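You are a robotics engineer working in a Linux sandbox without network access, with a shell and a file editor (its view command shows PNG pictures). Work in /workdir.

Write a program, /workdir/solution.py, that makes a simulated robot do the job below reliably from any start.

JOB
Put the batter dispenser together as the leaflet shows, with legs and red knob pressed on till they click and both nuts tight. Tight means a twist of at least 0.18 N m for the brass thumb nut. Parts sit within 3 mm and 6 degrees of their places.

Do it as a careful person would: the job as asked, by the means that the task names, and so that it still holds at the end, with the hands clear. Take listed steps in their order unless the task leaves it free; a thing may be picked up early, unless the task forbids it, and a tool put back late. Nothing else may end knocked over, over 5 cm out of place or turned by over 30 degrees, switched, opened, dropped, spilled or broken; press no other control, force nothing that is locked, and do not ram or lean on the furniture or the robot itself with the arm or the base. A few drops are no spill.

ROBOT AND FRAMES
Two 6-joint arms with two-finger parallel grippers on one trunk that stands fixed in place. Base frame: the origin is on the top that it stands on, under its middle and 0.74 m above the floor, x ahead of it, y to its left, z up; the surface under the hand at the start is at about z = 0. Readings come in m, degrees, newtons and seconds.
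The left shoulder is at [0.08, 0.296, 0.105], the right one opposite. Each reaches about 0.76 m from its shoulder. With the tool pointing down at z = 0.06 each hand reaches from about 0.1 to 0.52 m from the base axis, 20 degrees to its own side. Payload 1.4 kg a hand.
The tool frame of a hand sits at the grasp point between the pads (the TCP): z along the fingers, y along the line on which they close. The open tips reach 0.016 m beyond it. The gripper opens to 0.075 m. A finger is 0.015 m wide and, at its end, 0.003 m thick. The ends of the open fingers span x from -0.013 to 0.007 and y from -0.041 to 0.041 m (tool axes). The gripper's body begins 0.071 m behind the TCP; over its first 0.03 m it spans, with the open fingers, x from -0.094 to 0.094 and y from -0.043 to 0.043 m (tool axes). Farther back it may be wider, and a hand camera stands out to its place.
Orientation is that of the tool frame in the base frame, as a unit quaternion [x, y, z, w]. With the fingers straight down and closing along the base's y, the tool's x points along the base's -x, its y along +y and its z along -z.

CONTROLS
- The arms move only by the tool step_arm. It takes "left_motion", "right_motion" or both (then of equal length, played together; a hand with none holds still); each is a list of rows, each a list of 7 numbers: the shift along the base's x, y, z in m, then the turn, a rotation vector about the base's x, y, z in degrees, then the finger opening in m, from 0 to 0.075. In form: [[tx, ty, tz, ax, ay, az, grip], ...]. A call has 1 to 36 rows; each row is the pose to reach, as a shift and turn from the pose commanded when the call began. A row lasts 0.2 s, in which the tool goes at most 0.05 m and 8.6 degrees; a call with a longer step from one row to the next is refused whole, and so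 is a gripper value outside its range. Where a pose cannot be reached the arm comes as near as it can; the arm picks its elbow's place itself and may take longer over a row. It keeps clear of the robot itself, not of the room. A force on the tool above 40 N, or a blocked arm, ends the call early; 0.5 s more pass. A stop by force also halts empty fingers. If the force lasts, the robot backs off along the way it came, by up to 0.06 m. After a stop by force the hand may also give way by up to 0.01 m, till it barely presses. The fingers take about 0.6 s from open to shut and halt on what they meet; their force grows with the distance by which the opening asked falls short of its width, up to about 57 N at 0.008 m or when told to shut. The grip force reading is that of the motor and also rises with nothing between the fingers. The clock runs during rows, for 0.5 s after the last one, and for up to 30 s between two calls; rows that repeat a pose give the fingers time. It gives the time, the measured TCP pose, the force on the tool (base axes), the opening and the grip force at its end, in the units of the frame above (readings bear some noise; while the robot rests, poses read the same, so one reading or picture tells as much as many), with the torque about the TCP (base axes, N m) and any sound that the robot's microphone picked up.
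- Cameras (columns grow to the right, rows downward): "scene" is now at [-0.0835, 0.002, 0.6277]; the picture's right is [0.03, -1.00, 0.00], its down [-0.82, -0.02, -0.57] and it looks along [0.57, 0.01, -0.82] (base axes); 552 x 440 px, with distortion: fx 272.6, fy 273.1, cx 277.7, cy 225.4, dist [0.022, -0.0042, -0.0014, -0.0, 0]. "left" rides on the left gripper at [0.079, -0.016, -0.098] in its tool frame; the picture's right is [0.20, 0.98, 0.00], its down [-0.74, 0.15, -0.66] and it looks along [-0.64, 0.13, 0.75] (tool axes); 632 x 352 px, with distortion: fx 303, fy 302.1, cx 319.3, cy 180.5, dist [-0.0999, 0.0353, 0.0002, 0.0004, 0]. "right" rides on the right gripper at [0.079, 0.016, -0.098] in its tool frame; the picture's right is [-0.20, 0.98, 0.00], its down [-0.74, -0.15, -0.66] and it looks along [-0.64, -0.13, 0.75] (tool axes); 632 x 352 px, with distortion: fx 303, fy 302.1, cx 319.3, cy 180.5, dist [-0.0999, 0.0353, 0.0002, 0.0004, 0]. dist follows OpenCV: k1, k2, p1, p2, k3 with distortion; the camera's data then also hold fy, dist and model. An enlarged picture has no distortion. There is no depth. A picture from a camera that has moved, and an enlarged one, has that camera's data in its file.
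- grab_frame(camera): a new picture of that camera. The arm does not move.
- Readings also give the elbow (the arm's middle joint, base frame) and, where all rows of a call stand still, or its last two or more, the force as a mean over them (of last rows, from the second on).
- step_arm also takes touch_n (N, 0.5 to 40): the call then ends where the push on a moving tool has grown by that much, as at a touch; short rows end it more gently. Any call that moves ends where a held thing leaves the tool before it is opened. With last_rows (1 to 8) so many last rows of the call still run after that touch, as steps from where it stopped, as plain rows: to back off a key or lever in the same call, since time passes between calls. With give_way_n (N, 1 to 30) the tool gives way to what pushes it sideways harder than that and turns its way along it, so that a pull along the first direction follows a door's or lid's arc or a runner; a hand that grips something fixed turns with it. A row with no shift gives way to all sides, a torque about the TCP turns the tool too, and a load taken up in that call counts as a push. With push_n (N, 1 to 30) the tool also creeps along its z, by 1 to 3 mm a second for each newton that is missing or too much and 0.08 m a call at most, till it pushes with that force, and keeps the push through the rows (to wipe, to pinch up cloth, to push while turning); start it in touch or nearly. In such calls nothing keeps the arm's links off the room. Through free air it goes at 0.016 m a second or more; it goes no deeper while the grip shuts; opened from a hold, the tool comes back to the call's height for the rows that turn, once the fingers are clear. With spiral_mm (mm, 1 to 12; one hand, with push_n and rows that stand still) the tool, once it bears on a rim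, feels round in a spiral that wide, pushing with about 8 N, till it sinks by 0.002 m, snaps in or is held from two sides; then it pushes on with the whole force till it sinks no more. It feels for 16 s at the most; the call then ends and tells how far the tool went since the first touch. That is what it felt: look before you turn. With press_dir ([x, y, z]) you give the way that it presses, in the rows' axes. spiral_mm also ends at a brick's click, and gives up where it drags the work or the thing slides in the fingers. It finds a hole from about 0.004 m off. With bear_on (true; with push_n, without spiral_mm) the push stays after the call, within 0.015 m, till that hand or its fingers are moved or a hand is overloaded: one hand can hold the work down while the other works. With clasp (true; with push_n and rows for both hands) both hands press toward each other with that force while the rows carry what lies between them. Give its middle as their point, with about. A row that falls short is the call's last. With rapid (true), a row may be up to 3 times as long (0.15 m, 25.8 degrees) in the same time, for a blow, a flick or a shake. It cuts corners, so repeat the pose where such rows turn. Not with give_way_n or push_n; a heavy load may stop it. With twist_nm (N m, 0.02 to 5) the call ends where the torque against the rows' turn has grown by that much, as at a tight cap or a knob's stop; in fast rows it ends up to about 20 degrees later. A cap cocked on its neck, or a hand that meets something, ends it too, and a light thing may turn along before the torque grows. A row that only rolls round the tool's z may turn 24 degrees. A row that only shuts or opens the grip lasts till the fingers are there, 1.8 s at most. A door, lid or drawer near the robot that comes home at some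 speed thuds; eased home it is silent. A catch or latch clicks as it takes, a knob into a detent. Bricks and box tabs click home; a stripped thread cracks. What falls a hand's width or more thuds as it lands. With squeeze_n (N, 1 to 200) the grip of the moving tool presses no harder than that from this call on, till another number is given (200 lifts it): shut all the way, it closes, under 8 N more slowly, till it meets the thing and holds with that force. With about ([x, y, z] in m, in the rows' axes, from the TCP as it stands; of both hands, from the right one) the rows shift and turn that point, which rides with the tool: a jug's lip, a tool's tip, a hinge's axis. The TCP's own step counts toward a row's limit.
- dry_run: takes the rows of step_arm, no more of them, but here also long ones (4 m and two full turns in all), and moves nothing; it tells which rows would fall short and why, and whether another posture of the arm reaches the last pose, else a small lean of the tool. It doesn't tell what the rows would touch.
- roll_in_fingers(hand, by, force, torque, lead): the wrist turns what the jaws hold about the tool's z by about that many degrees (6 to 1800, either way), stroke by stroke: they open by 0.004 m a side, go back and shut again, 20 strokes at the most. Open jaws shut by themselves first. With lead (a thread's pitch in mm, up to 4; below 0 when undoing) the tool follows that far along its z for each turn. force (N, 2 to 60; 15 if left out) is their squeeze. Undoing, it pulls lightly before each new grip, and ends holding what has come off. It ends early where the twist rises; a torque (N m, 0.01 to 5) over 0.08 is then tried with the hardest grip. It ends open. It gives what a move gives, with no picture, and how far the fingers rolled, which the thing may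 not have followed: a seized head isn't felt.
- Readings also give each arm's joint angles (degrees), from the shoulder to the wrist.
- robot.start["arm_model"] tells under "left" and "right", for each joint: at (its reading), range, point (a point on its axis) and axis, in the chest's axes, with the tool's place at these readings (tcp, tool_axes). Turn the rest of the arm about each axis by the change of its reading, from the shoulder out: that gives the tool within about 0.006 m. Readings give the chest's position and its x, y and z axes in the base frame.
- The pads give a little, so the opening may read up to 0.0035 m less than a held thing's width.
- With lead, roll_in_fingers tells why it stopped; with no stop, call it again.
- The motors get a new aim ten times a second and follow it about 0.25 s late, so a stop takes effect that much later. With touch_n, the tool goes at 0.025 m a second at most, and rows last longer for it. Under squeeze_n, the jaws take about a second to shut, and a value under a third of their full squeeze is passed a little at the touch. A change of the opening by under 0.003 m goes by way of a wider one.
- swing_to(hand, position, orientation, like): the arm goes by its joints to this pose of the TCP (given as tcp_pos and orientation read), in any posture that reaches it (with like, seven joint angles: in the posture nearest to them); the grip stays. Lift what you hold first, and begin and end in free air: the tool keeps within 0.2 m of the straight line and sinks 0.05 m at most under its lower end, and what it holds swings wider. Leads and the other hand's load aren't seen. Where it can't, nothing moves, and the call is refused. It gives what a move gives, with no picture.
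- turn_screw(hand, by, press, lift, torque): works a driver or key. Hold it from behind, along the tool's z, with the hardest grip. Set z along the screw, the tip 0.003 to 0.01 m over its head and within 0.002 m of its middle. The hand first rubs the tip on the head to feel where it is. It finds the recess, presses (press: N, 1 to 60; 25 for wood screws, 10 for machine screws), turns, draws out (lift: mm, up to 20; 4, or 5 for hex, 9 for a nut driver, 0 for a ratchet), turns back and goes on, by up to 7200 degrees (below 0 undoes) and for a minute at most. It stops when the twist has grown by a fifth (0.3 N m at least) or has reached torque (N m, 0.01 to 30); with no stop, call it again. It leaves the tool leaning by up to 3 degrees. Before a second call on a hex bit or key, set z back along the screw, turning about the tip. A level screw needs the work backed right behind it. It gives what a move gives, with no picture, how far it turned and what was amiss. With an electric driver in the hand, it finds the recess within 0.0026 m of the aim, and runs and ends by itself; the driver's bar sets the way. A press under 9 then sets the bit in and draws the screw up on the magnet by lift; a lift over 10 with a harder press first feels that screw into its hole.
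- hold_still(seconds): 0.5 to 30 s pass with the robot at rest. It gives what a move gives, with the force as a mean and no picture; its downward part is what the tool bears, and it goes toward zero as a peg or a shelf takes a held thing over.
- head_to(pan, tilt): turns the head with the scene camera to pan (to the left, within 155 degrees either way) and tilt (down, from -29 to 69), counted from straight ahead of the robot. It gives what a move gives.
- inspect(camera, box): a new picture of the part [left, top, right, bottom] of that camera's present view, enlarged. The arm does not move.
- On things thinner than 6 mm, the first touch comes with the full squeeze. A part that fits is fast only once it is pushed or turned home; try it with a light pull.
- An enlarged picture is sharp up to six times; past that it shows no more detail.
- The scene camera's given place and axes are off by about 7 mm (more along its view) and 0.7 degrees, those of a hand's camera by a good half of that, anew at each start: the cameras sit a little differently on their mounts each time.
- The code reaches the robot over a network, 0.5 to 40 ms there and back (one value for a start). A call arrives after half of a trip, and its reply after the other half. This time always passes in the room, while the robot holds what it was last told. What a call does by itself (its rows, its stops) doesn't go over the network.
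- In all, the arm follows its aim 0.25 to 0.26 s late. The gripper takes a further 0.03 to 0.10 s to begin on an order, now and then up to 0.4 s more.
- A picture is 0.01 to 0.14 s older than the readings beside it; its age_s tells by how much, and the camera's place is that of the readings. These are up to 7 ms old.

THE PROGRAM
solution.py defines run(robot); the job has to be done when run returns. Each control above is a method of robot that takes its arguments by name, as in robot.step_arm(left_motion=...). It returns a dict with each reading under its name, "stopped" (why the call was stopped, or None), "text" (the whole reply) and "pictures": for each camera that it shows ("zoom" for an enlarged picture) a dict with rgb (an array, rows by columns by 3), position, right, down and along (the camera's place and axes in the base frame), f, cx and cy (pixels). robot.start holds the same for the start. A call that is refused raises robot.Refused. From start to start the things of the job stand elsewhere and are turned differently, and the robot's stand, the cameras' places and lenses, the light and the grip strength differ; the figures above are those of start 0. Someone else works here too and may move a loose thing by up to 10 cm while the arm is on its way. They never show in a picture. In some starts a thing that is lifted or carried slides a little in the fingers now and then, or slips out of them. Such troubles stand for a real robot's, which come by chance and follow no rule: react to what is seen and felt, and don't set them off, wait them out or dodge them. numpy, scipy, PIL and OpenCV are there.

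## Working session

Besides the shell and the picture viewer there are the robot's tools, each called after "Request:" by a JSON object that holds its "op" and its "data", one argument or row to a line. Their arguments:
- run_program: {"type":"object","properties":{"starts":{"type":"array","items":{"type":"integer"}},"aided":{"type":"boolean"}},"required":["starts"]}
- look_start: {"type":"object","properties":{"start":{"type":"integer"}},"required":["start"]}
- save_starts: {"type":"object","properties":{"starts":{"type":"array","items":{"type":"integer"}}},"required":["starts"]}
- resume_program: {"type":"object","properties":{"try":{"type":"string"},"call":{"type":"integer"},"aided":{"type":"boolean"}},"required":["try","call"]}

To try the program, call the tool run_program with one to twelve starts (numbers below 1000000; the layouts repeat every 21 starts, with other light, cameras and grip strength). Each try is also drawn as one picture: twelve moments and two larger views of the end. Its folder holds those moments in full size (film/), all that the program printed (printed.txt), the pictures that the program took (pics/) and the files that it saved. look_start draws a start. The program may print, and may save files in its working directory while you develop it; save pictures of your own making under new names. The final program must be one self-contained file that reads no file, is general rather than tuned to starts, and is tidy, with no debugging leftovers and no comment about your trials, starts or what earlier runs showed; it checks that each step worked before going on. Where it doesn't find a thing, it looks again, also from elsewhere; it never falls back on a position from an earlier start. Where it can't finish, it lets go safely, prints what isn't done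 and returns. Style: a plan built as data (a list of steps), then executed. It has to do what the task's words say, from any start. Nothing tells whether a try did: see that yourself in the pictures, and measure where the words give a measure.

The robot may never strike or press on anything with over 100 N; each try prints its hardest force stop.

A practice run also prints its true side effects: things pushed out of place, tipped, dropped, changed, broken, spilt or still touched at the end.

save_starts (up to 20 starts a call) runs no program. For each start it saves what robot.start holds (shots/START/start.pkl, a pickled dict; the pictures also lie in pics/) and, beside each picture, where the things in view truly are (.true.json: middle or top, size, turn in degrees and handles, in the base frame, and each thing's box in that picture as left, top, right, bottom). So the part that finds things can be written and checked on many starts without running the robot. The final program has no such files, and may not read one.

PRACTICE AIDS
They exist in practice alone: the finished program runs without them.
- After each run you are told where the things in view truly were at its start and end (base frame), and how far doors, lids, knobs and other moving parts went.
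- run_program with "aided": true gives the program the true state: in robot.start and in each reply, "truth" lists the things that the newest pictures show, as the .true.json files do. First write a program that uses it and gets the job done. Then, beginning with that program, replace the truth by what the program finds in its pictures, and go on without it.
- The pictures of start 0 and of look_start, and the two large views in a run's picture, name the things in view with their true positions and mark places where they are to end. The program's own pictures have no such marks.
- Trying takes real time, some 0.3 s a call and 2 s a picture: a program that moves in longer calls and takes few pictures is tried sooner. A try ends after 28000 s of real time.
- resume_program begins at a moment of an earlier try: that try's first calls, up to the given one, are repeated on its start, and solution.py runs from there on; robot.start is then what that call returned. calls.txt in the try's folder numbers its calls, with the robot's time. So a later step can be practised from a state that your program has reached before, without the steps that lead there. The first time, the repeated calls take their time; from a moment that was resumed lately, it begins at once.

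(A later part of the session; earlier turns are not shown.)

```bash
cd /workdir && cat src/50_table.py src/60_grasps.py src/70_survey.py src/75_calibrate.py
```

```text
# ---------------------------------------------------------------- the table and the ways over it

JOINT_WEIGHT = np.array([1, 1, 0.8, 0.5, 0.4, 0.25])
PARKED = np.array([15, -48, 108, 15, 0, 0])


class Thing:
    def __init__(self, kind, T):
        self.kind, self.T, self.fitted = kind, T, False

    def solids(self):
        return moved(SHAPES[self.kind], self.T)


@lru_cache(None)
def skin(kind):
    """Points about a centimetre apart on the surface of a part."""
    points = np.vstack([s.edges(np.array([1, 0, 0.5]), 0.01)[0] for s in SHAPES[kind]])
    return points[np.unique(np.round(points / 0.01), axis=0, return_index=True)[1]]


def gaps(balls, solids, far=0.06):
    """Distance, up to `far`, from each ball to the nearest of the solids."""
    flat = balls.reshape(-1, 4)
    gap = np.full(len(flat), far)
    for s in solids:
        near = ((flat[:, :3] - s.centre) ** 2).sum(1) < (s.radius + flat[:, 3] + gap.clip(0)) ** 2
        if near.any():
            gap[near] = np.minimum(gap[near], s.distance(flat[near, :3]) - flat[near, 3])
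    return gap.reshape(balls.shape[:-1])


def above_table(balls):
    return balls[..., 2] - balls[..., 3]


class Table:
    """What is known to be on the table, and moves that keep clear of it."""

    def __init__(self, rig):
        self.rig, self.things = rig, []
        self.random = np.random.default_rng(0)

    def all(self, kind, fitted=None):
        return [t for t in self.things if t.kind == kind and fitted in (None, t.fitted)]

    def solids(self, without=()):
        for arm in self.rig.arms:
            if arm.held:
                arm.held.T = arm.tool() @ arm.grip
        return [s for t in self.things if t not in without for s in t.solids()]

    def blockers(self, camera, without=()):
        return self.solids(without) + FEET + [s for arm in self.rig.arms for s in arm.blockers(camera)]

    def clearance(self, arm, qs, opening, without=(), close=(), other=None):
        """Room that an arm and its load have at each of the joint readings, and the room between
        its fingers and the table or the `close` solids, which they are meant to come near."""
        links, hand = map(np.array, zip(*(arm.balls(q, opening) for q in qs)))
        count = 2 * len(FINGER_BALLS) if close else 0
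        if arm.held and arm.held not in without:
            load = np.array([apply(arm.frames(q)[3] @ arm.grip, skin(arm.held.kind)) for q in qs])
            hand = np.concatenate([hand, np.dstack([load, np.full(load.shape[:2], 2 * MM)])], axis=1)
        partner = self.rig.other(arm)
        things = self.solids([*without, arm.held, partner.held if other is not None else None]) + [MAST, WALL]
        things += [Balls(b) for b in partner.balls(partner.q() if other is None else other, partner.opening)]
        upper = links[:, None, :len(LINK_BALLS[0])]
        own = norm(hand[:, :, None, :3] - upper[..., :3], axis=3) - hand[:, :, None, 3] - upper[..., 3]
        body = np.concatenate([links[:, 2:], hand[:, count:]], axis=1)
        room = np.min([gaps(hand[:, :count + 1], things).min(1), gaps(body, things + list(close)).min(1),
                       above_table(body).min(1), 2 * gaps(hand, FEET).min(1), 3 * own.min((1, 2))], axis=0)
        tips = hand[:, :count + 1]
        return room, np.minimum(gaps(tips, close), above_table(tips)).min(1)

    def route(self, arm, goal):
        """Joint readings along a clear way to the goal, which keeps its distance between its ends."""
        ends = np.array([arm.q(), goal])
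        tips = np.array([chain(arm.side, q)[3][:3, 3] for q in ends])
        given = self.clearance(arm, ends, arm.opening)[0] - 3 * MM
        least = min(3, slack(ends[0]) - 1, slack(ends[1]) - 1)

        def free(qs, margin):
            away = norm(np.array([chain(arm.side, q)[3][:3, 3] for q in qs])[:, None] - tips, axis=2)
            need = np.minimum(margin, (given + 8 * margin * away).min(1))
            return (self.clearance(arm, qs, arm.opening)[0] >= need) & (np.array([*map(slack, qs)]) >= least)

        def leg(a, b):
            return np.linspace(a, b, int(norm((b - a) * JOINT_WEIGHT) / 2) + 3)[1:]

        lifts = [end + k * np.array([0, *way, 0, 0]) for end in ends for k in (8, 18, 35)
                 for way in ((-1, 0, 0), (0, -1, 0), (-1, 0.5, 0), (-1, 1, -1), (0, -0.5, -1))]
        for margin, count in ((0.045, 20), (0.03, 50), (0.015, 100)):
            mix = self.random.uniform(-0.3, 1.3, (count, 1)).clip(0, 1)
            scatter = self.random.normal([0, -18, -5, -10, 0, 0], [12, 15, 15, 18, 15, 15], (count, 6))
            nodes = np.vstack([lifts, ends[0] + mix * (ends[1] - ends[0]) + scatter])
            nodes = np.vstack([ends, nodes[free(nodes, margin)]])
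            cost, checked = norm((nodes[:, None] - nodes) * JOINT_WEIGHT, axis=2) + 5, set()
            for _ in range(60):
                before, way = dijkstra(cost, indices=0, return_predecessors=True)[1], [1]
                while way[0] > 0:
                    way.insert(0, before[way[0]])
                if way[0] < 0:
                    break
                for i, j in zip(way, way[1:]):
                    if (i, j) not in checked and not free(leg(nodes[i], nodes[j]), margin).all():
                        cost[i, j] = cost[j, i] = np.inf
                        break
                    checked.add((i, j))
                else:
                    return np.vstack([leg(nodes[i], nodes[j]) for i, j in zip(way, way[1:])])
        raise Setback(f"no clear way for the {arm.name} arm")

    def go(self, arm, goal):
        if slack(goal) < 0:
            raise Setback(f"out of the {arm.name} arm's reach")
        if abs(goal - arm.q()).max() > 2.5:
            stopped = arm.follow(self.route(arm, goal), 0.7 if arm.held else 1.0)
            arm.local = pose()
            if stopped:
                raise Setback(f"the {arm.name} arm was stopped on its way: {stopped}")

    def park(self, arm):
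        self.go(arm, parked(arm))


def parked(arm):
    return PARKED * [arm.side, 1, 1, 1, 1, 1.0]


# ---------------------------------------------------------------- choosing grasps

Handling = namedtuple("Handling", "grasps turns width opening lift")
Site = namedtuple("Site", "T lift")
Hold = namedtuple("Hold", "merit arm grasp turns")
ROUND = range(0, 360, 10)
TILTS = (-24, -12, 0, 12, 20, 28, 34, 40, 45, 49, 54, 60, 68)
BACK_OFF = pose([0, 0, -0.045])


def side_grasps(height, pad, offsets=(0,)):
    """Tool poses, in a part's frame, that take it from both sides."""
    return [tool_pose(np.array([x, 0, height]) * MM, 0, tilt, np.array(pad) * MM) for x in offsets for tilt in TILTS]


def wall_grasps(radius, height, pad, angles):
    """Tool poses that pinch a round wall."""
    return [tool_pose(rz(a) @ [radius * MM, 0, height * MM], a + way, tilt, np.array(pad) * MM)
            for a in angles for way in (90, -90) for tilt in TILTS]


HANDLING = {
    "cup": Handling(side_grasps(24, (0, 0, 6)), ROUND, 0.054, OPEN, 0.015),
    "leg": Handling(side_grasps(62, (-3, 0, 2)), ROUND, 0.012, 0.024, 0.03),
    "ring": Handling(wall_grasps(57.5, 9.3, (2, 0, 10.5), (28, 45, 62, 118, 133, 148, 163, 178, 232, 247, 262,
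                                                          277, 292, 307)), (0,), 0.009, 0.026, 0.02),
    "funnel": Handling(wall_grasps(50.6, 108, (0, 0, 5), (20, 35, 50, 62, 118, 130, 145, 160, 180, 200, 215, 230,
                                                         242, 298, 310, 325, 340)), (0,), 0.002, 0.022, 0.09),
    "plunger": Handling(side_grasps(127, (-1, 0, 4)), ROUND, 0.010, 0.024, 0.035),
    "bar": Handling(side_grasps(9, (2, 0, 10.5), (-25, 0, 25)), (0, 180), 0.020, 0.040, 0.015),
    "nut": Handling(side_grasps(10.3, (1.5, 0, 10)), ROUND, 0.026, 0.044, 0.015),
    "knob": Handling(side_grasps(13, (0, 0, 8)), ROUND, 0.030, 0.048, 0.015),
}


def tilt_of(grasp):
    return np.degrees(np.arctan2(-grasp[2, 0], -grasp[2, 2]))


def rate(table, arm, thing, site, grasps, turns):
    """Merit of each grasp of a thing at a site, for each turn about its axis; below 0 it can't be done."""
    merit, cells, qs = np.full((len(grasps), len(turns)), -1.0), [], []
    for i, grasp in enumerate(grasps):
        for j, turn in enumerate(turns):
            at = site.T @ pose(R=rz(turn)) @ grasp
            if slack(arm.solve(at)) > 3:
                way = [arm.solve(P) for P in (at, at @ BACK_OFF, raised(at, site.lift))]
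                if min(map(slack, way)) > 3:
                    cells.append((i, j))
                    qs += way
    if cells:
        close = [t for t in table.things if t is not thing and (t.fitted or t.kind in ("block", "rest"))]
        solids = [s for t in close for s in t.solids()] + moved(SHAPES[thing.kind], site.T)
        room, fine = table.clearance(arm, qs, HANDLING[thing.kind].opening, close + [thing], solids,
                                     parked(table.rig.other(arm)))
        room, fine, spare = (np.reshape(v, (-1, 3)).min(1) for v in (room, fine, [*map(slack, qs)]))
        worst = np.min([(room - 3 * MM) / (12 * MM), (fine - 0.3 * MM) / MM, (spare - 3) / 8], axis=0)
        tilt = np.array([tilt_of(grasps[i]) for i, _ in cells])
        bonus = spare.clip(0, 40) / 400 + 3 * room.clip(0, 0.04) + (70 - abs(tilt - 10)) / 200
        merit[tuple(np.transpose(cells))] = np.where(worst > 0, worst.clip(0, 1) * (0.7 + bonus), -1)
    return merit


def best_hold(table, thing, sites, arms):
    """The arm and grasp that serve best at all the sites, with the turn to take at each."""
    grasps, turns = HANDLING[thing.kind][:2]
    best = Hold(0, None, None, None)
    for arm in arms:
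        left, merits = np.arange(len(grasps)), []
        for site in sites:
            merits.append(np.full((len(grasps), len(turns)), -1.0))
            merits[-1][left] = rate(table, arm, thing, site, [grasps[i] for i in left], turns)
            left = left[merits[-1][left].max(1) > 0]
        each = np.max(merits, axis=2)
        total = 0.8 * each.min(0) + 0.2 * each.mean(0)
        i = total.argmax()
        if each[:, i].min() > 0 and total[i] > best.merit:
            best = Hold(total[i], arm, grasps[i], [turns[m[i].argmax()] for m in merits])
    return best


# ---------------------------------------------------------------- finding things

# Colours as bounds on brightness, red over green and green over blue (logarithms, less the table's).
COLOURS = {
    "red": ((-9, 0.4, -9), (9, 9, 9)),
    "brass": ((-9, -0.05, 0.3), (9, 0.35, 9)),
    "teal": ((-9, -9, -9), (9, -0.4, 9)),
    "grey": ((-0.65, -0.3, -0.5), (9, -0.075, -0.1)),
    "dark": ((-9, -0.3, -9), (-0.6, 0.2, 0.25)),
}
# How a thing shows from above: a band of colour round a short line, at some height (millimetres).
Mark = namedtuple("Mark", "colour height line inner outer turns width count")
MARKS = {
    "base": Mark("grey", 10, 0, 0, 85, ROUND, 250, 1),
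    "block": Mark("red", 27, 0, 0, 9, ROUND, 360, 1),
    "rest": Mark("teal", 25, 0, 0, 40, (0,), 260, 1),
    "ring": Mark("dark", 8, 0, 52, 63, ROUND, 200, 1),
    "cup": Mark("grey", 20, 0, 0, 28, (0,), 100, 1),
    "bar": Mark("dark", 7, 62, 0, 10, (-7, 0, 7), 190, 1),
    "nut": Mark("brass", 9, 0, 0, 12, (0,), 70, 2),
    "knob": Mark("red", 14, 0, 0, 14, (0,), 70, 1),
}
CELL = 2.5 * MM
GRID = np.stack(np.meshgrid(np.arange(-0.04, 0.72, CELL), np.arange(-0.8, 0.8, CELL), indexing="ij"), axis=2)
LEGS_IN_BLOCK = [pose([x * MM, 0, 10 * MM]) for x in BLOCK_HOLES[:3]]
PLUNGER_IN_BLOCK = pose([BLOCK_HOLES[3] * MM, 0, 4 * MM])
RIDES_ON = {"leg": "block", "plunger": "block", "funnel": "rest"}
ON_TABLE = doubt((15, 15, 5), (0.5, 0.5, 8))
SEEN = 0.36


def from_above(view, height):
    """The view's colours on the level grid at a height; NaN where the view doesn't reach."""
    c = apply(inv(view.T), np.dstack([GRID, np.full(GRID.shape[:2], height)]))
    uv = np.where(c[..., 2:] > 0.02, view.pixel(c), -9).astype(np.float32)
    r, g, b = cv2.split(np.log(view.rgb.astype(np.float32) + 8))
    return cv2.remap(np.dstack([(r + g + b) / 3, r - g, g - b]), uv[..., 0], uv[..., 1], cv2.INTER_LINEAR,
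                     borderValue=(np.nan,) * 3)


def likeness(view, mark):
    """How much each cell of the grid looks like the middle of a mark, and at which turn."""
    colours = from_above(view, mark.height * MM)
    middle = (abs(GRID[..., 0] - 0.3) < 0.25) & (abs(GRID[..., 1]) < 0.35) & ~np.isnan(colours[..., 0])
    colours -= np.median(colours[middle], axis=0)
    low, high = COLOURS[mark.colour]
    mask = ((colours > low) & (colours < high)).all(2).astype(np.float32)
    ticks = np.arange(-50, 51) * CELL / MM
    turns, maps = range(0, 180, 10) if mark.line else (0,), []
    for turn in turns:
        x, y = np.moveaxis(np.stack(np.meshgrid(ticks, ticks, indexing="ij"), axis=2) @ rz(turn)[:2, :2], 2, 0)
        d = np.hypot((abs(x) - mark.line).clip(0), y)
        out = np.maximum(d - mark.outer, mark.inner - d)
        band, flank = out <= 0, (out > 5 + mark.outer / 6) & (out < 18 + mark.outer / 6)
        maps.append(cv2.filter2D(mask, -1, band / band.sum() - flank / flank.sum()))
    return np.max(maps, axis=0), np.array(turns)[np.argmax(maps, axis=0)]


def hidden(point, eye, blockers):
    return any(s.hides(np.array([point]), eye)[0] for s in blockers)


class Survey:
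    """Keeps the table's list of things up to date."""

    def __init__(self, table):
        self.table, self.head = table, table.rig.head

    def update(self, wanted):
        """Looks over the table, from more sides while a loose thing of the wanted kinds is missing."""
        table = self.table
        for arm in table.rig.arms:
            table.park(arm)
        for pan in (0, 35, -35):
            self.sweep(self.head, self.head.turn(pan), MARKS)
            if all(table.all(kind, False) or table.all(kind) and kind == "base" for kind in wanted):
                return
        raise Setback("can't find the " + " or ".join(kind for kind in wanted if not table.all(kind, False)))

    def sweep(self, camera, view, kinds):
        """Forgets things that have left their places in this view, and looks for those that are missing."""
        table = self.table
        for kind in kinds:
            mark = MARKS[kind]
            if len(table.all(kind, True)) == mark.count:
                continue
            like, turns = likeness(view, mark)
            for thing in table.all(kind, False):
                self.confirm(view, thing, like)
            blockers = table.blockers(camera)
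            peaks = np.argwhere((like >= cv2.dilate(like, np.ones((13, 13), np.uint8))) & (like > 0.22))
            spots = [(np.r_[GRID[i, j], mark.height * MM], turns[i, j])
                     for i, j in sorted(peaks, key=lambda p: -like[p[0], p[1]])[:40]]
            for point, turn in [s for s in spots if not hidden(s[0], view.T[:3, 3], blockers)][:4 + mark.count]:
                fresh = all(norm(t.T[:2, 3] - point[:2]) > 0.02 for t in table.all(kind))
                if fresh and len(table.all(kind)) < mark.count:
                    self.examine(camera, kind, point, turn)

    def confirm(self, view, thing, like):
        """Forgets a loose thing whose mark is plainly missing from its place."""
        table = self.table
        riders = [t for t in table.things if not t.fitted and RIDES_ON.get(t.kind) == thing.kind]
        if thing.kind == "block" and not table.all("plunger", False):
            return
        point = (thing.T @ PLUNGER_IN_BLOCK if thing.kind == "block" else thing.T)[:3, 3] + 0.02 * UP
        uv = view.pixel(apply(inv(view.T), point))
        blockers = table.blockers(self.head, [thing, *riders])
        sides = [point + MARKS[thing.kind].outer * MM * rz(a)[0] for a in (0, 90, 180, 270)]
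        if (uv < 10).any() or (uv > view.size - 10).any() or any(hidden(p, view.T[:3, 3], blockers) for p in sides):
            return
        near = norm(GRID - point[:2], axis=2) < (0.06 if thing.kind == "rest" else 0.012)
        if near.any() and like[near].max() < 0.2:
            table.things = [t for t in table.things if t is not thing and t not in riders]

    def examine(self, camera, kind, point, turn):
        """Takes a close look at a spot and lists the thing if it is there."""
        table, mark = self.table, MARKS[kind]
        view = camera.look(point, mark.width * MM)
        solids, origin = SHAPES[kind], pose()
        if kind == "block":
            origin = pose([-BLOCK_HOLES[3] * MM, 0, 0])
            solids = moved(solids, origin) + moved(SHAPES["plunger"], origin @ PLUNGER_IN_BLOCK)
        elif kind == "rest" and not table.all("funnel"):
            solids = solids + SHAPES["funnel"][:1]
        guesses = turned(pose(point * [1, 1, 0], rz(turn)), mark.turns)
        reach = 0.012 + mark.outer * MM * (1 if kind == "rest" else 0.15)
        sight = view.locate(solids, guesses, ON_TABLE, reach, table.blockers(camera), tries=5)
        if sight.score < SEEN:
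            return
        thing = Thing(kind, view.floor(sight.T) @ origin)
        table.things.append(thing)
        if kind == "base":
            thing.fitted = True
            self.level_head(view, sight, thing.T)
        elif kind == "block":
            self.list_rods(view, thing)
            self.find_leaflet()
        elif kind == "rest" and not table.all("funnel"):
            self.list_funnel(camera, thing)

    def level_head(self, view, sight, T):
        """Corrects the scene camera's pose so that the base stands level on the table."""
        cover = carried(doubt((5, 5, 7), 0.5), inv(sight.T) @ view.T)
        free = doubt((100, 100, 0.3), (0.05, 0.05, 10))
        gain = cover @ np.linalg.inv(cover + free + np.linalg.inv(sight.info) * 4)
        step = sight.T @ twist(gain @ untwist(inv(sight.T) @ T)) @ inv(sight.T)
        self.head.error = inv(self.head.given) @ step @ view.T
        self.table.all("base")[0].T = pose((step @ sight.T)[:3, 3] * [1, 1, 0], T[:3, :3])

    def list_rods(self, view, block):
        table = self.table
        if not table.all("plunger"):
            table.things.append(Thing("plunger", block.T @ PLUNGER_IN_BLOCK))
        legs = [Thing("leg", block.T @ T) for T in LEGS_IN_BLOCK]
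        missing = 3 - len(table.all("leg"))
        if 0 < missing < 3:
            cover = doubt(2, (3, 3, 0.1))
            legs.sort(key=lambda leg: -view.locate(SHAPES["leg"], [leg.T], cover, 0.006, block.solids()).score)
        table.things += legs[:missing]

    def list_funnel(self, camera, rest):
        view = camera.look(rest.T[:3, 3] + 0.09 * UP, 0.3)
        cover = doubt(5, (1, 1, 8))
        sight = view.locate(SHAPES["funnel"], turned(rest.T, ROUND), cover, 0.006, self.table.blockers(camera), tries=6)
        if sight.score > SEEN:
            self.table.things.append(Thing("funnel", pose(rest.T[:3, 3], rz(heading(sight.T[:3, 0])))))

    def find_leaflet(self):
        """The leaflet stands somewhere behind the block, facing the robot."""
        table = self.table
        behind = table.all("block")[0].T[:3, 3] + [0.18, 0.07, 0]
        view = self.head.look(behind + 0.1 * UP, 0.8)
        guesses = [pose(behind + [0, y, 0], rz(-90 + turn)) for y in (-0.1, 0, 0.1) for turn in (-5, 0, 5)]
        sight = view.locate(SHAPES["leaflet"], guesses, doubt((60, 60, 5), (0.5, 0.5, 5)), 0.07, tries=6)
        if sight.score > SEEN:
            table.things = [t for t in table.things if t.kind != "leaflet"] + [Thing("leaflet", view.floor(sight.T))]


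# ---------------------------------------------------------------- getting ready

def rise(arm, top=0.235):
    """Lifts the hand straight up from where it stands, leaning it outward as far as the wrist needs."""
    T, qs, tilt = arm.tool(), [], 0
    out = rz(heading(T[:3, 3] - shoulder(arm.side)))
    for z in np.arange(T[2, 3], top, 0.008):
        for tilt in np.arange(tilt, 60, 0.5):
            q = arm.solve(pose([T[0, 3], T[1, 3], z], out @ ry(-tilt) @ out.T @ T[:3, :3]))
            if slack(q) > min(4, slack(arm.q()) - 0.1):
                qs.append(q)
                break
    if qs:
        arm.follow(qs, 0.5)


def viewpoint(arm, point, azimuth, tilt, distance):
    """Tool pose from which the hand camera sees a point beyond the fingertips."""
    R = tool_pose(point, azimuth, tilt)[:3, :3]
    return pose(point - R @ (arm.mount[:3, 3] + distance * unit([-0.45, 0.1 * arm.side, 0.89])), R)


def viewpoints(table, arm, point, count, distances=(0.23, 0.28, 0.34, 0.42)):
    """Joint readings, unlike each other, from which the hand camera has a clear view of a point."""
    out, found = heading(point - shoulder(arm.side)), []
    for swing in (0, 20, -20, 40, -40):
        for tilt in (8, 20, 32, 44):
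            qs = [arm.solve(viewpoint(arm, point, out + swing, tilt, d)) for d in distances]
            qs = [q for q in qs if slack(q) > 8 and table.clearance(arm, [q], OPEN)[0][0] > 0.05]
            found += [q for q in qs if not hidden(point + 0.03 * UP, (arm.frames(q)[3] @ arm.mount)[:3, 3],
                                                  table.solids() + FEET)][:1]
    chosen = found[:1]
    while len(chosen) < min(count, len(found)):
        chosen.append(max(found, key=lambda q: norm(q - np.array(chosen), axis=1).min()))
    return chosen[:1] + sorted(chosen[1:], key=lambda q: q[4])


def find_fingers(arm):
    """Finds how the camera sits on the hand from where it sees the fingers."""
    given, sights = inv(arm.given_mount), []
    cover = doubt(2.5, 0.25, arm.given_mount[:3, 3])
    for opening in (0.03, OPEN):
        arm.jaws(opening)
        view = arm.look(apply(arm.tool(), [0, 0, -0.006]), 0.06)
        view.T = pose()
        sights.append(view.locate(fingers(arm.value("gripper_width")), [given], cover, 0.009))
    if min(s.score for s in sights) > 0.5:
        arm.mount = inv(fuse(given, cover, sights))
    return min(s.score for s in sights) > 0.5


def calibrate(table, arm):
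    """Learns an arm's error from views of the base."""
    base = table.all("base")[0]
    middle, mounted = apply(base.T, [0, 0.01, 0.01]), False
    for q in viewpoints(table, arm, middle, 7):
        table.go(arm, q)
        mounted = mounted or find_fingers(arm)
        view = arm.look(middle, 0.3 if len(arm.records) < 2 else 0.22)
        wide = 1 / (1 + len(arm.records))
        cover = carried(doubt(3 + 20 * wide, 0.5 + 4 * wide), inv(base.T) @ view.T)
        rolls = (0, -4, 4) if wide > 0.4 else (0,)
        guesses = [view.T @ pose(R=rz(roll)) @ inv(view.T) @ base.T for roll in rolls]
        sight = view.locate(SHAPES["base"], guesses, cover, 0.01 + 0.06 * wide, table.blockers(arm, [base]), 5)
        if sight.score > 0.45:
            arm.learn(sight, base.T)
    if not mounted or len(arm.records) < 3:
        raise Setback(f"the {arm.name} hand's camera doesn't find its fingers and the base")
```

```bash
cd /workdir && cat dev/hook.py dev/e1.py dev/u.py dev/feas.py tools/ov.py
```

```text
# ---- development hook
import os, pickle, time
np.set_printoptions(precision=2, suppress=True, linewidth=170)
DEV = dict(calls=0, n=0, rig=None, tag='')
os.makedirs('ov', exist_ok=True)
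LOG = open('log.txt', 'w')
def log(*a): print(f"[{DEV['calls']} {DEV['rig'].state['time_s']:.0f}s]", *a, file=LOG, flush=True)
def mm(d): return np.r_[np.asarray(d)[:3] * 1e3, np.asarray(d)[3:]]
def kindof(solids):
    for k, v in SHAPES.items():
        if solids is v: return k
    return f'{len(solids)}solids'
_call = Rig.call
def call(self, control, **a):
    DEV['rig'] = self; r = _call(self, control, **a); DEV['calls'] += 1
    if control == 'inspect': DEV['cam'] = a['camera']
    extra = {k: v for k, v in r.items() if not k.startswith(('left_', 'right_', 'chest', 'head pan')) and k not in ('pictures', 'text', 'truth', 'time_s', 'stopped', 'stops so far') and 'joints allow' not in k}
    if extra or r['stopped']: log('   reply', control, r['stopped'], extra)
    return r
Rig.call = call
_locate = View.locate
def locate(self, solids, guesses, cover, reach, blockers=(), tries=3):
    t = time.process_time(); s = _locate(self, solids, guesses, cover, reach, blockers, tries); DEV['n'] += 1
    im = (255 * (self.rgb[..., ::-1] / 255) ** .75).astype(np.uint8).copy()
    e = self.outline(solids, s.T, blockers)
    if len(e.point):
        uv, n, _ = self.project(e, s.T); d, q = self.match(uv, n, e.dark, 2)
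        for p, a, b in zip(uv, d, q):
            x, y = int(p[0]), int(p[1]); im[y:y + 2, x:x + 2] = (0, 255, 0) if b > .3 and abs(a) < 1.2 else (0, 0, 255)
    name = f"{DEV['n']:03d} {DEV.get('cam')} {kindof(solids)} {s.score:.2f}"
    cv2.putText(im, name, (3, 16), 0, .55, (0, 255, 255), 2); cv2.imwrite(f"ov/{DEV['n']:03d}.jpg", im)
    c = e.point.mean(0) if len(e.point) else np.zeros(3)
    log('   see', name, len(e.point), mm(between(guesses[0] @ pose(c), s.T @ pose(c))), f'{time.process_time() - t:.1f}s')
    pickle.dump((cv2.imencode('.png', self.rgb)[1], self.T, self.f, self.centre, solids, guesses, cover, reach, blockers, tries, s), open(f"ov/{DEV['n']:03d}.pkl", 'wb')) if DEV.get('keep') else 0
    return s
View.locate = locate
def checkpoint(job, name):
    rig = job.rig; robot, rig.robot = rig.robot, None; pics = rig.state.pop('pictures', None)
    pickle.dump((job, DEV['calls']), open(f'{name}.pkl', 'wb')); rig.robot = robot; log('checkpoint', name, DEV['calls'])
def restore(robot, path):
    job, DEV['calls'] = pickle.load(open(path, 'rb')); job.rig.robot = robot; job.rig.state.update(robot.start); DEV['rig'] = job.rig
    return job
def run(robot):
    rig = Rig(robot); DEV['rig'] = rig; DEV['keep']=1; table = Table(rig); survey = Survey(table)
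    for a in rig.arms: rise(a)
    survey.update(['base', 'cup'])
    log(sorted(t.kind for t in table.things))
    base = table.all('base')[0]
    for a in rig.arms:
        q0 = joints(a.side, pose([.398,.297*a.side,.12],ry(178)))
        calibrate(table, a)
        log(a.name, 'error', a.error[:6], a.error[6:] * 1e3, 'mount', mm(between(a.given_mount, a.mount)), 'at start', mm(between(chain(a.side,q0)[3], a.frames(q0)[3])))
        for q, seen, T, _ in a.records: log('   resid', mm(between(T, a.frames(q)[3] @ a.mount @ seen)))
        T = a.tool()
        for d in ([0,0,.02],[.002,0,0],[-.001,0,0],[0,.001,0],[0,-.002,0],[0,0,-.01]):
            T = pose(d) @ T; a.shift(T); e0 = mm(between(T, a.tool()))[:3]; a.rest(); e1 = mm(between(T, a.tool()))[:3]; n = DEV['calls']; a.settle(T)
            log('step', d, e0, e1, 'settled', mm(between(T, a.tool())), DEV['calls'] - n, 'aim-read', mm(between(a.read, a.aim))[:3], a.value('wrist_force'))
        table.park(a)
    log('base', base.T[:3, 3], apply(base.T, [0, .01, 0]) * 1e3, heading(base.T[:3, 0]))
import sys,pickle,json,glob,time
sys.path.insert(0,'/workdir/dev')
from core import *
np.set_printoptions(precision=2,suppress=True,linewidth=170)
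def draw(view,items,blockers=(),sc=1,gamma=.75,label=''):
    im=cv2.resize((255*(view.rgb[...,::-1]/255)**gamma).astype(np.uint8),None,fx=sc,fy=sc,interpolation=cv2.INTER_CUBIC)
    for model,T in items:
        e=view.outline(model,T,blockers)
        if not len(e.point): continue
        uv,n,_=view.project(e,T); d,q=view.match(uv,n,e.dark,2)
        for p,a,b in zip((uv+.5)*sc-.5,d,q):
            x,y=int(round(p[0])),int(round(p[1])); im[y:y+2,x:x+2]=(0,255,0) if b>.3 and abs(a)<1.2 else (0,0,255)
    cv2.putText(im,label,(3,16),0,.55,(0,255,255),1)
    return im
def mont(ims,cols,out='/workdir/v/a.png',sc=1):
    ims=[cv2.resize(i,None,fx=sc,fy=sc,interpolation=cv2.INTER_AREA) for i in ims]
    h=max(i.shape[0] for i in ims); w=max(i.shape[1] for i in ims); M=np.zeros((-(-len(ims)//cols)*h,cols*w,3),np.uint8)
    for k,i in enumerate(ims): M[k//cols*h:k//cols*h+i.shape[0],k%cols*w:k%cols*w+i.shape[1]]=i
    cv2.imwrite(out,M)
def read(r,h): return pose(r[h+'_tcp_pos'],Rotation.from_quat(r[h+'_orientation']).as_matrix())
KIND={'dispenser base':'base','drip cup':'cup','carrier ring':'ring','batter funnel':'funnel','valve plunger':'plunger','guide bar':'bar','dispenser leg':'leg','brass thumb nut':'nut','red plunger knob':'knob','drying block':'block','funnel rest':'rest','dispenser leaflet':'leaflet'}
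OFF={'base':(0,10,12),'cup':(0,0,18),'ring':(1,8,14),'funnel':(44,0,70),'plunger':(0,0,74),'bar':(0,0,5),'leg':(0,0,65),'nut':(0,0,6.5),'knob':(0,0,12.5),'block':(0,0,11),'rest':(0,0,37.5),'leaflet':(0,0,133)}
def truepose(t):
    k=KIND[t['name']]; return k,pose(t['centre'],rz(t['yaw']))@pose(-np.array(OFF[k])*MM)
def surveylog(s):
    L=pickle.load(open(glob.glob(f'/workdir/runs/01[12]_start{s}/log.pkl')[0],'rb'))
    tr={}
    al=[t for l in L for t in l['truth'] or []]+[t for c in ('scene','left','right') for t in json.load(open(f'/workdir/shots/{s}/pics/000_{c}.true.json'))['things']]
    tr=[]
    for t in al:
        if not any(o['name']==t['name'] and norm(np.subtract(o['centre'],t['centre']))<.02 for o in tr): tr.append(t)
    return L,[truepose(t) for t in tr]
LAYOUTS=[s for s in range(20) if s!=13]
class Fake:
    def __init__(s,n): s.start=pickle.load(open(f'/workdir/shots/{n}/start.pkl','rb'))
def faketable(n):
    rig=Rig(Fake(n)); tb=Table(rig); L,tr=surveylog(n)
    tb.things=[Thing(k,T) for k,T in tr]
    for a in rig.arms: a.read=a.aim=chain(a.side,parked(a))[3]
    tb.all('base')[0].fitted=True
    return rig,tb
from u import *
GO=[('cup',(0,0,9.4),0,.025)]+[('leg',(*s,12),0,.025) for s in SOCKETS]+[('ring',(0,0,129.4),0,.025),('funnel',(0,0,66),0,.085),('plunger',(0,0,68),0,.125),('bar',(0,0,181),90,.045),('nut',(0,61,191),0,.025),('nut',(0,-61,191),0,.025),('knob',(0,0,205),0,.025)]
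for n in [int(a) for a in sys.argv[1:]] or LAYOUTS:
    rig,tb=faketable(n); B=tb.all('base')[0].T; out=[]; t0=time.time()
    G=list(GO); G[1:4]=sorted(G[1:4],key=lambda g:-norm(apply(B,np.array(g[1])*MM)-shoulder(1)))
    for k,p,yaw,drop in G:
        goal=B@pose(np.array(p)*MM,rz(yaw)); c=tb.all(k,False)
        if not c: out.append(k+' none'); continue
        th=min(c,key=lambda t:norm(t.T[:3,3]-goal[:3,3]))
        h=best_hold(tb,th,[Site(th.T,HANDLING[k].lift),Site(goal,drop)],rig.arms)
        if h.arm and h.merit>.4: out.append(f"{k[:2]}:{h.arm.name[0]}{tilt_of(h.grasp):.0f}"+(f"({h.merit:.1f})" if h.merit<.7 else ''))
        else:
            a=[best_hold(tb,th,[s],[arm]).merit for s in (Site(th.T,HANDLING[k].lift),Site(goal,drop)) for arm in rig.arms]
            out.append(f"{k.upper()}[{h.merit:.1f} pick {a[0]:.1f},{a[1]:.1f} put {a[2]:.1f},{a[3]:.1f}]")
        th.T=goal; th.fitted=True
    print(n,' '.join(out),f'{time.time()-t0:.0f}s',flush=True)
import sys,glob,cv2,numpy as np
# ov.py RUN cols scale n1 n2-n3 ... -> v/a.png
d=sorted(glob.glob('/workdir/runs/'+sys.argv[1]+'*'))[-1]; cols,sc=int(sys.argv[2]),float(sys.argv[3]); ns=[]
for a in sys.argv[4:]:
    p=a.split('-'); ns+=range(int(p[0]),int(p[-1])+1)
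ims=[cv2.imread(f'{d}/ov/{n:03d}.jpg') for n in ns]; ims=[cv2.resize(i,None,fx=sc,fy=sc,interpolation=cv2.INTER_AREA if sc<1 else cv2.INTER_CUBIC) for i in ims if i is not None]
h=max(i.shape[0] for i in ims); w=max(i.shape[1] for i in ims); M=np.zeros((-(-len(ims)//cols)*h,cols*w,3),np.uint8)
for k,i in enumerate(ims): M[k//cols*h:k//cols*h+i.shape[0],k%cols*w:k%cols*w+i.shape[1]]=i
cv2.imwrite('/workdir/v/a.png',M)
```

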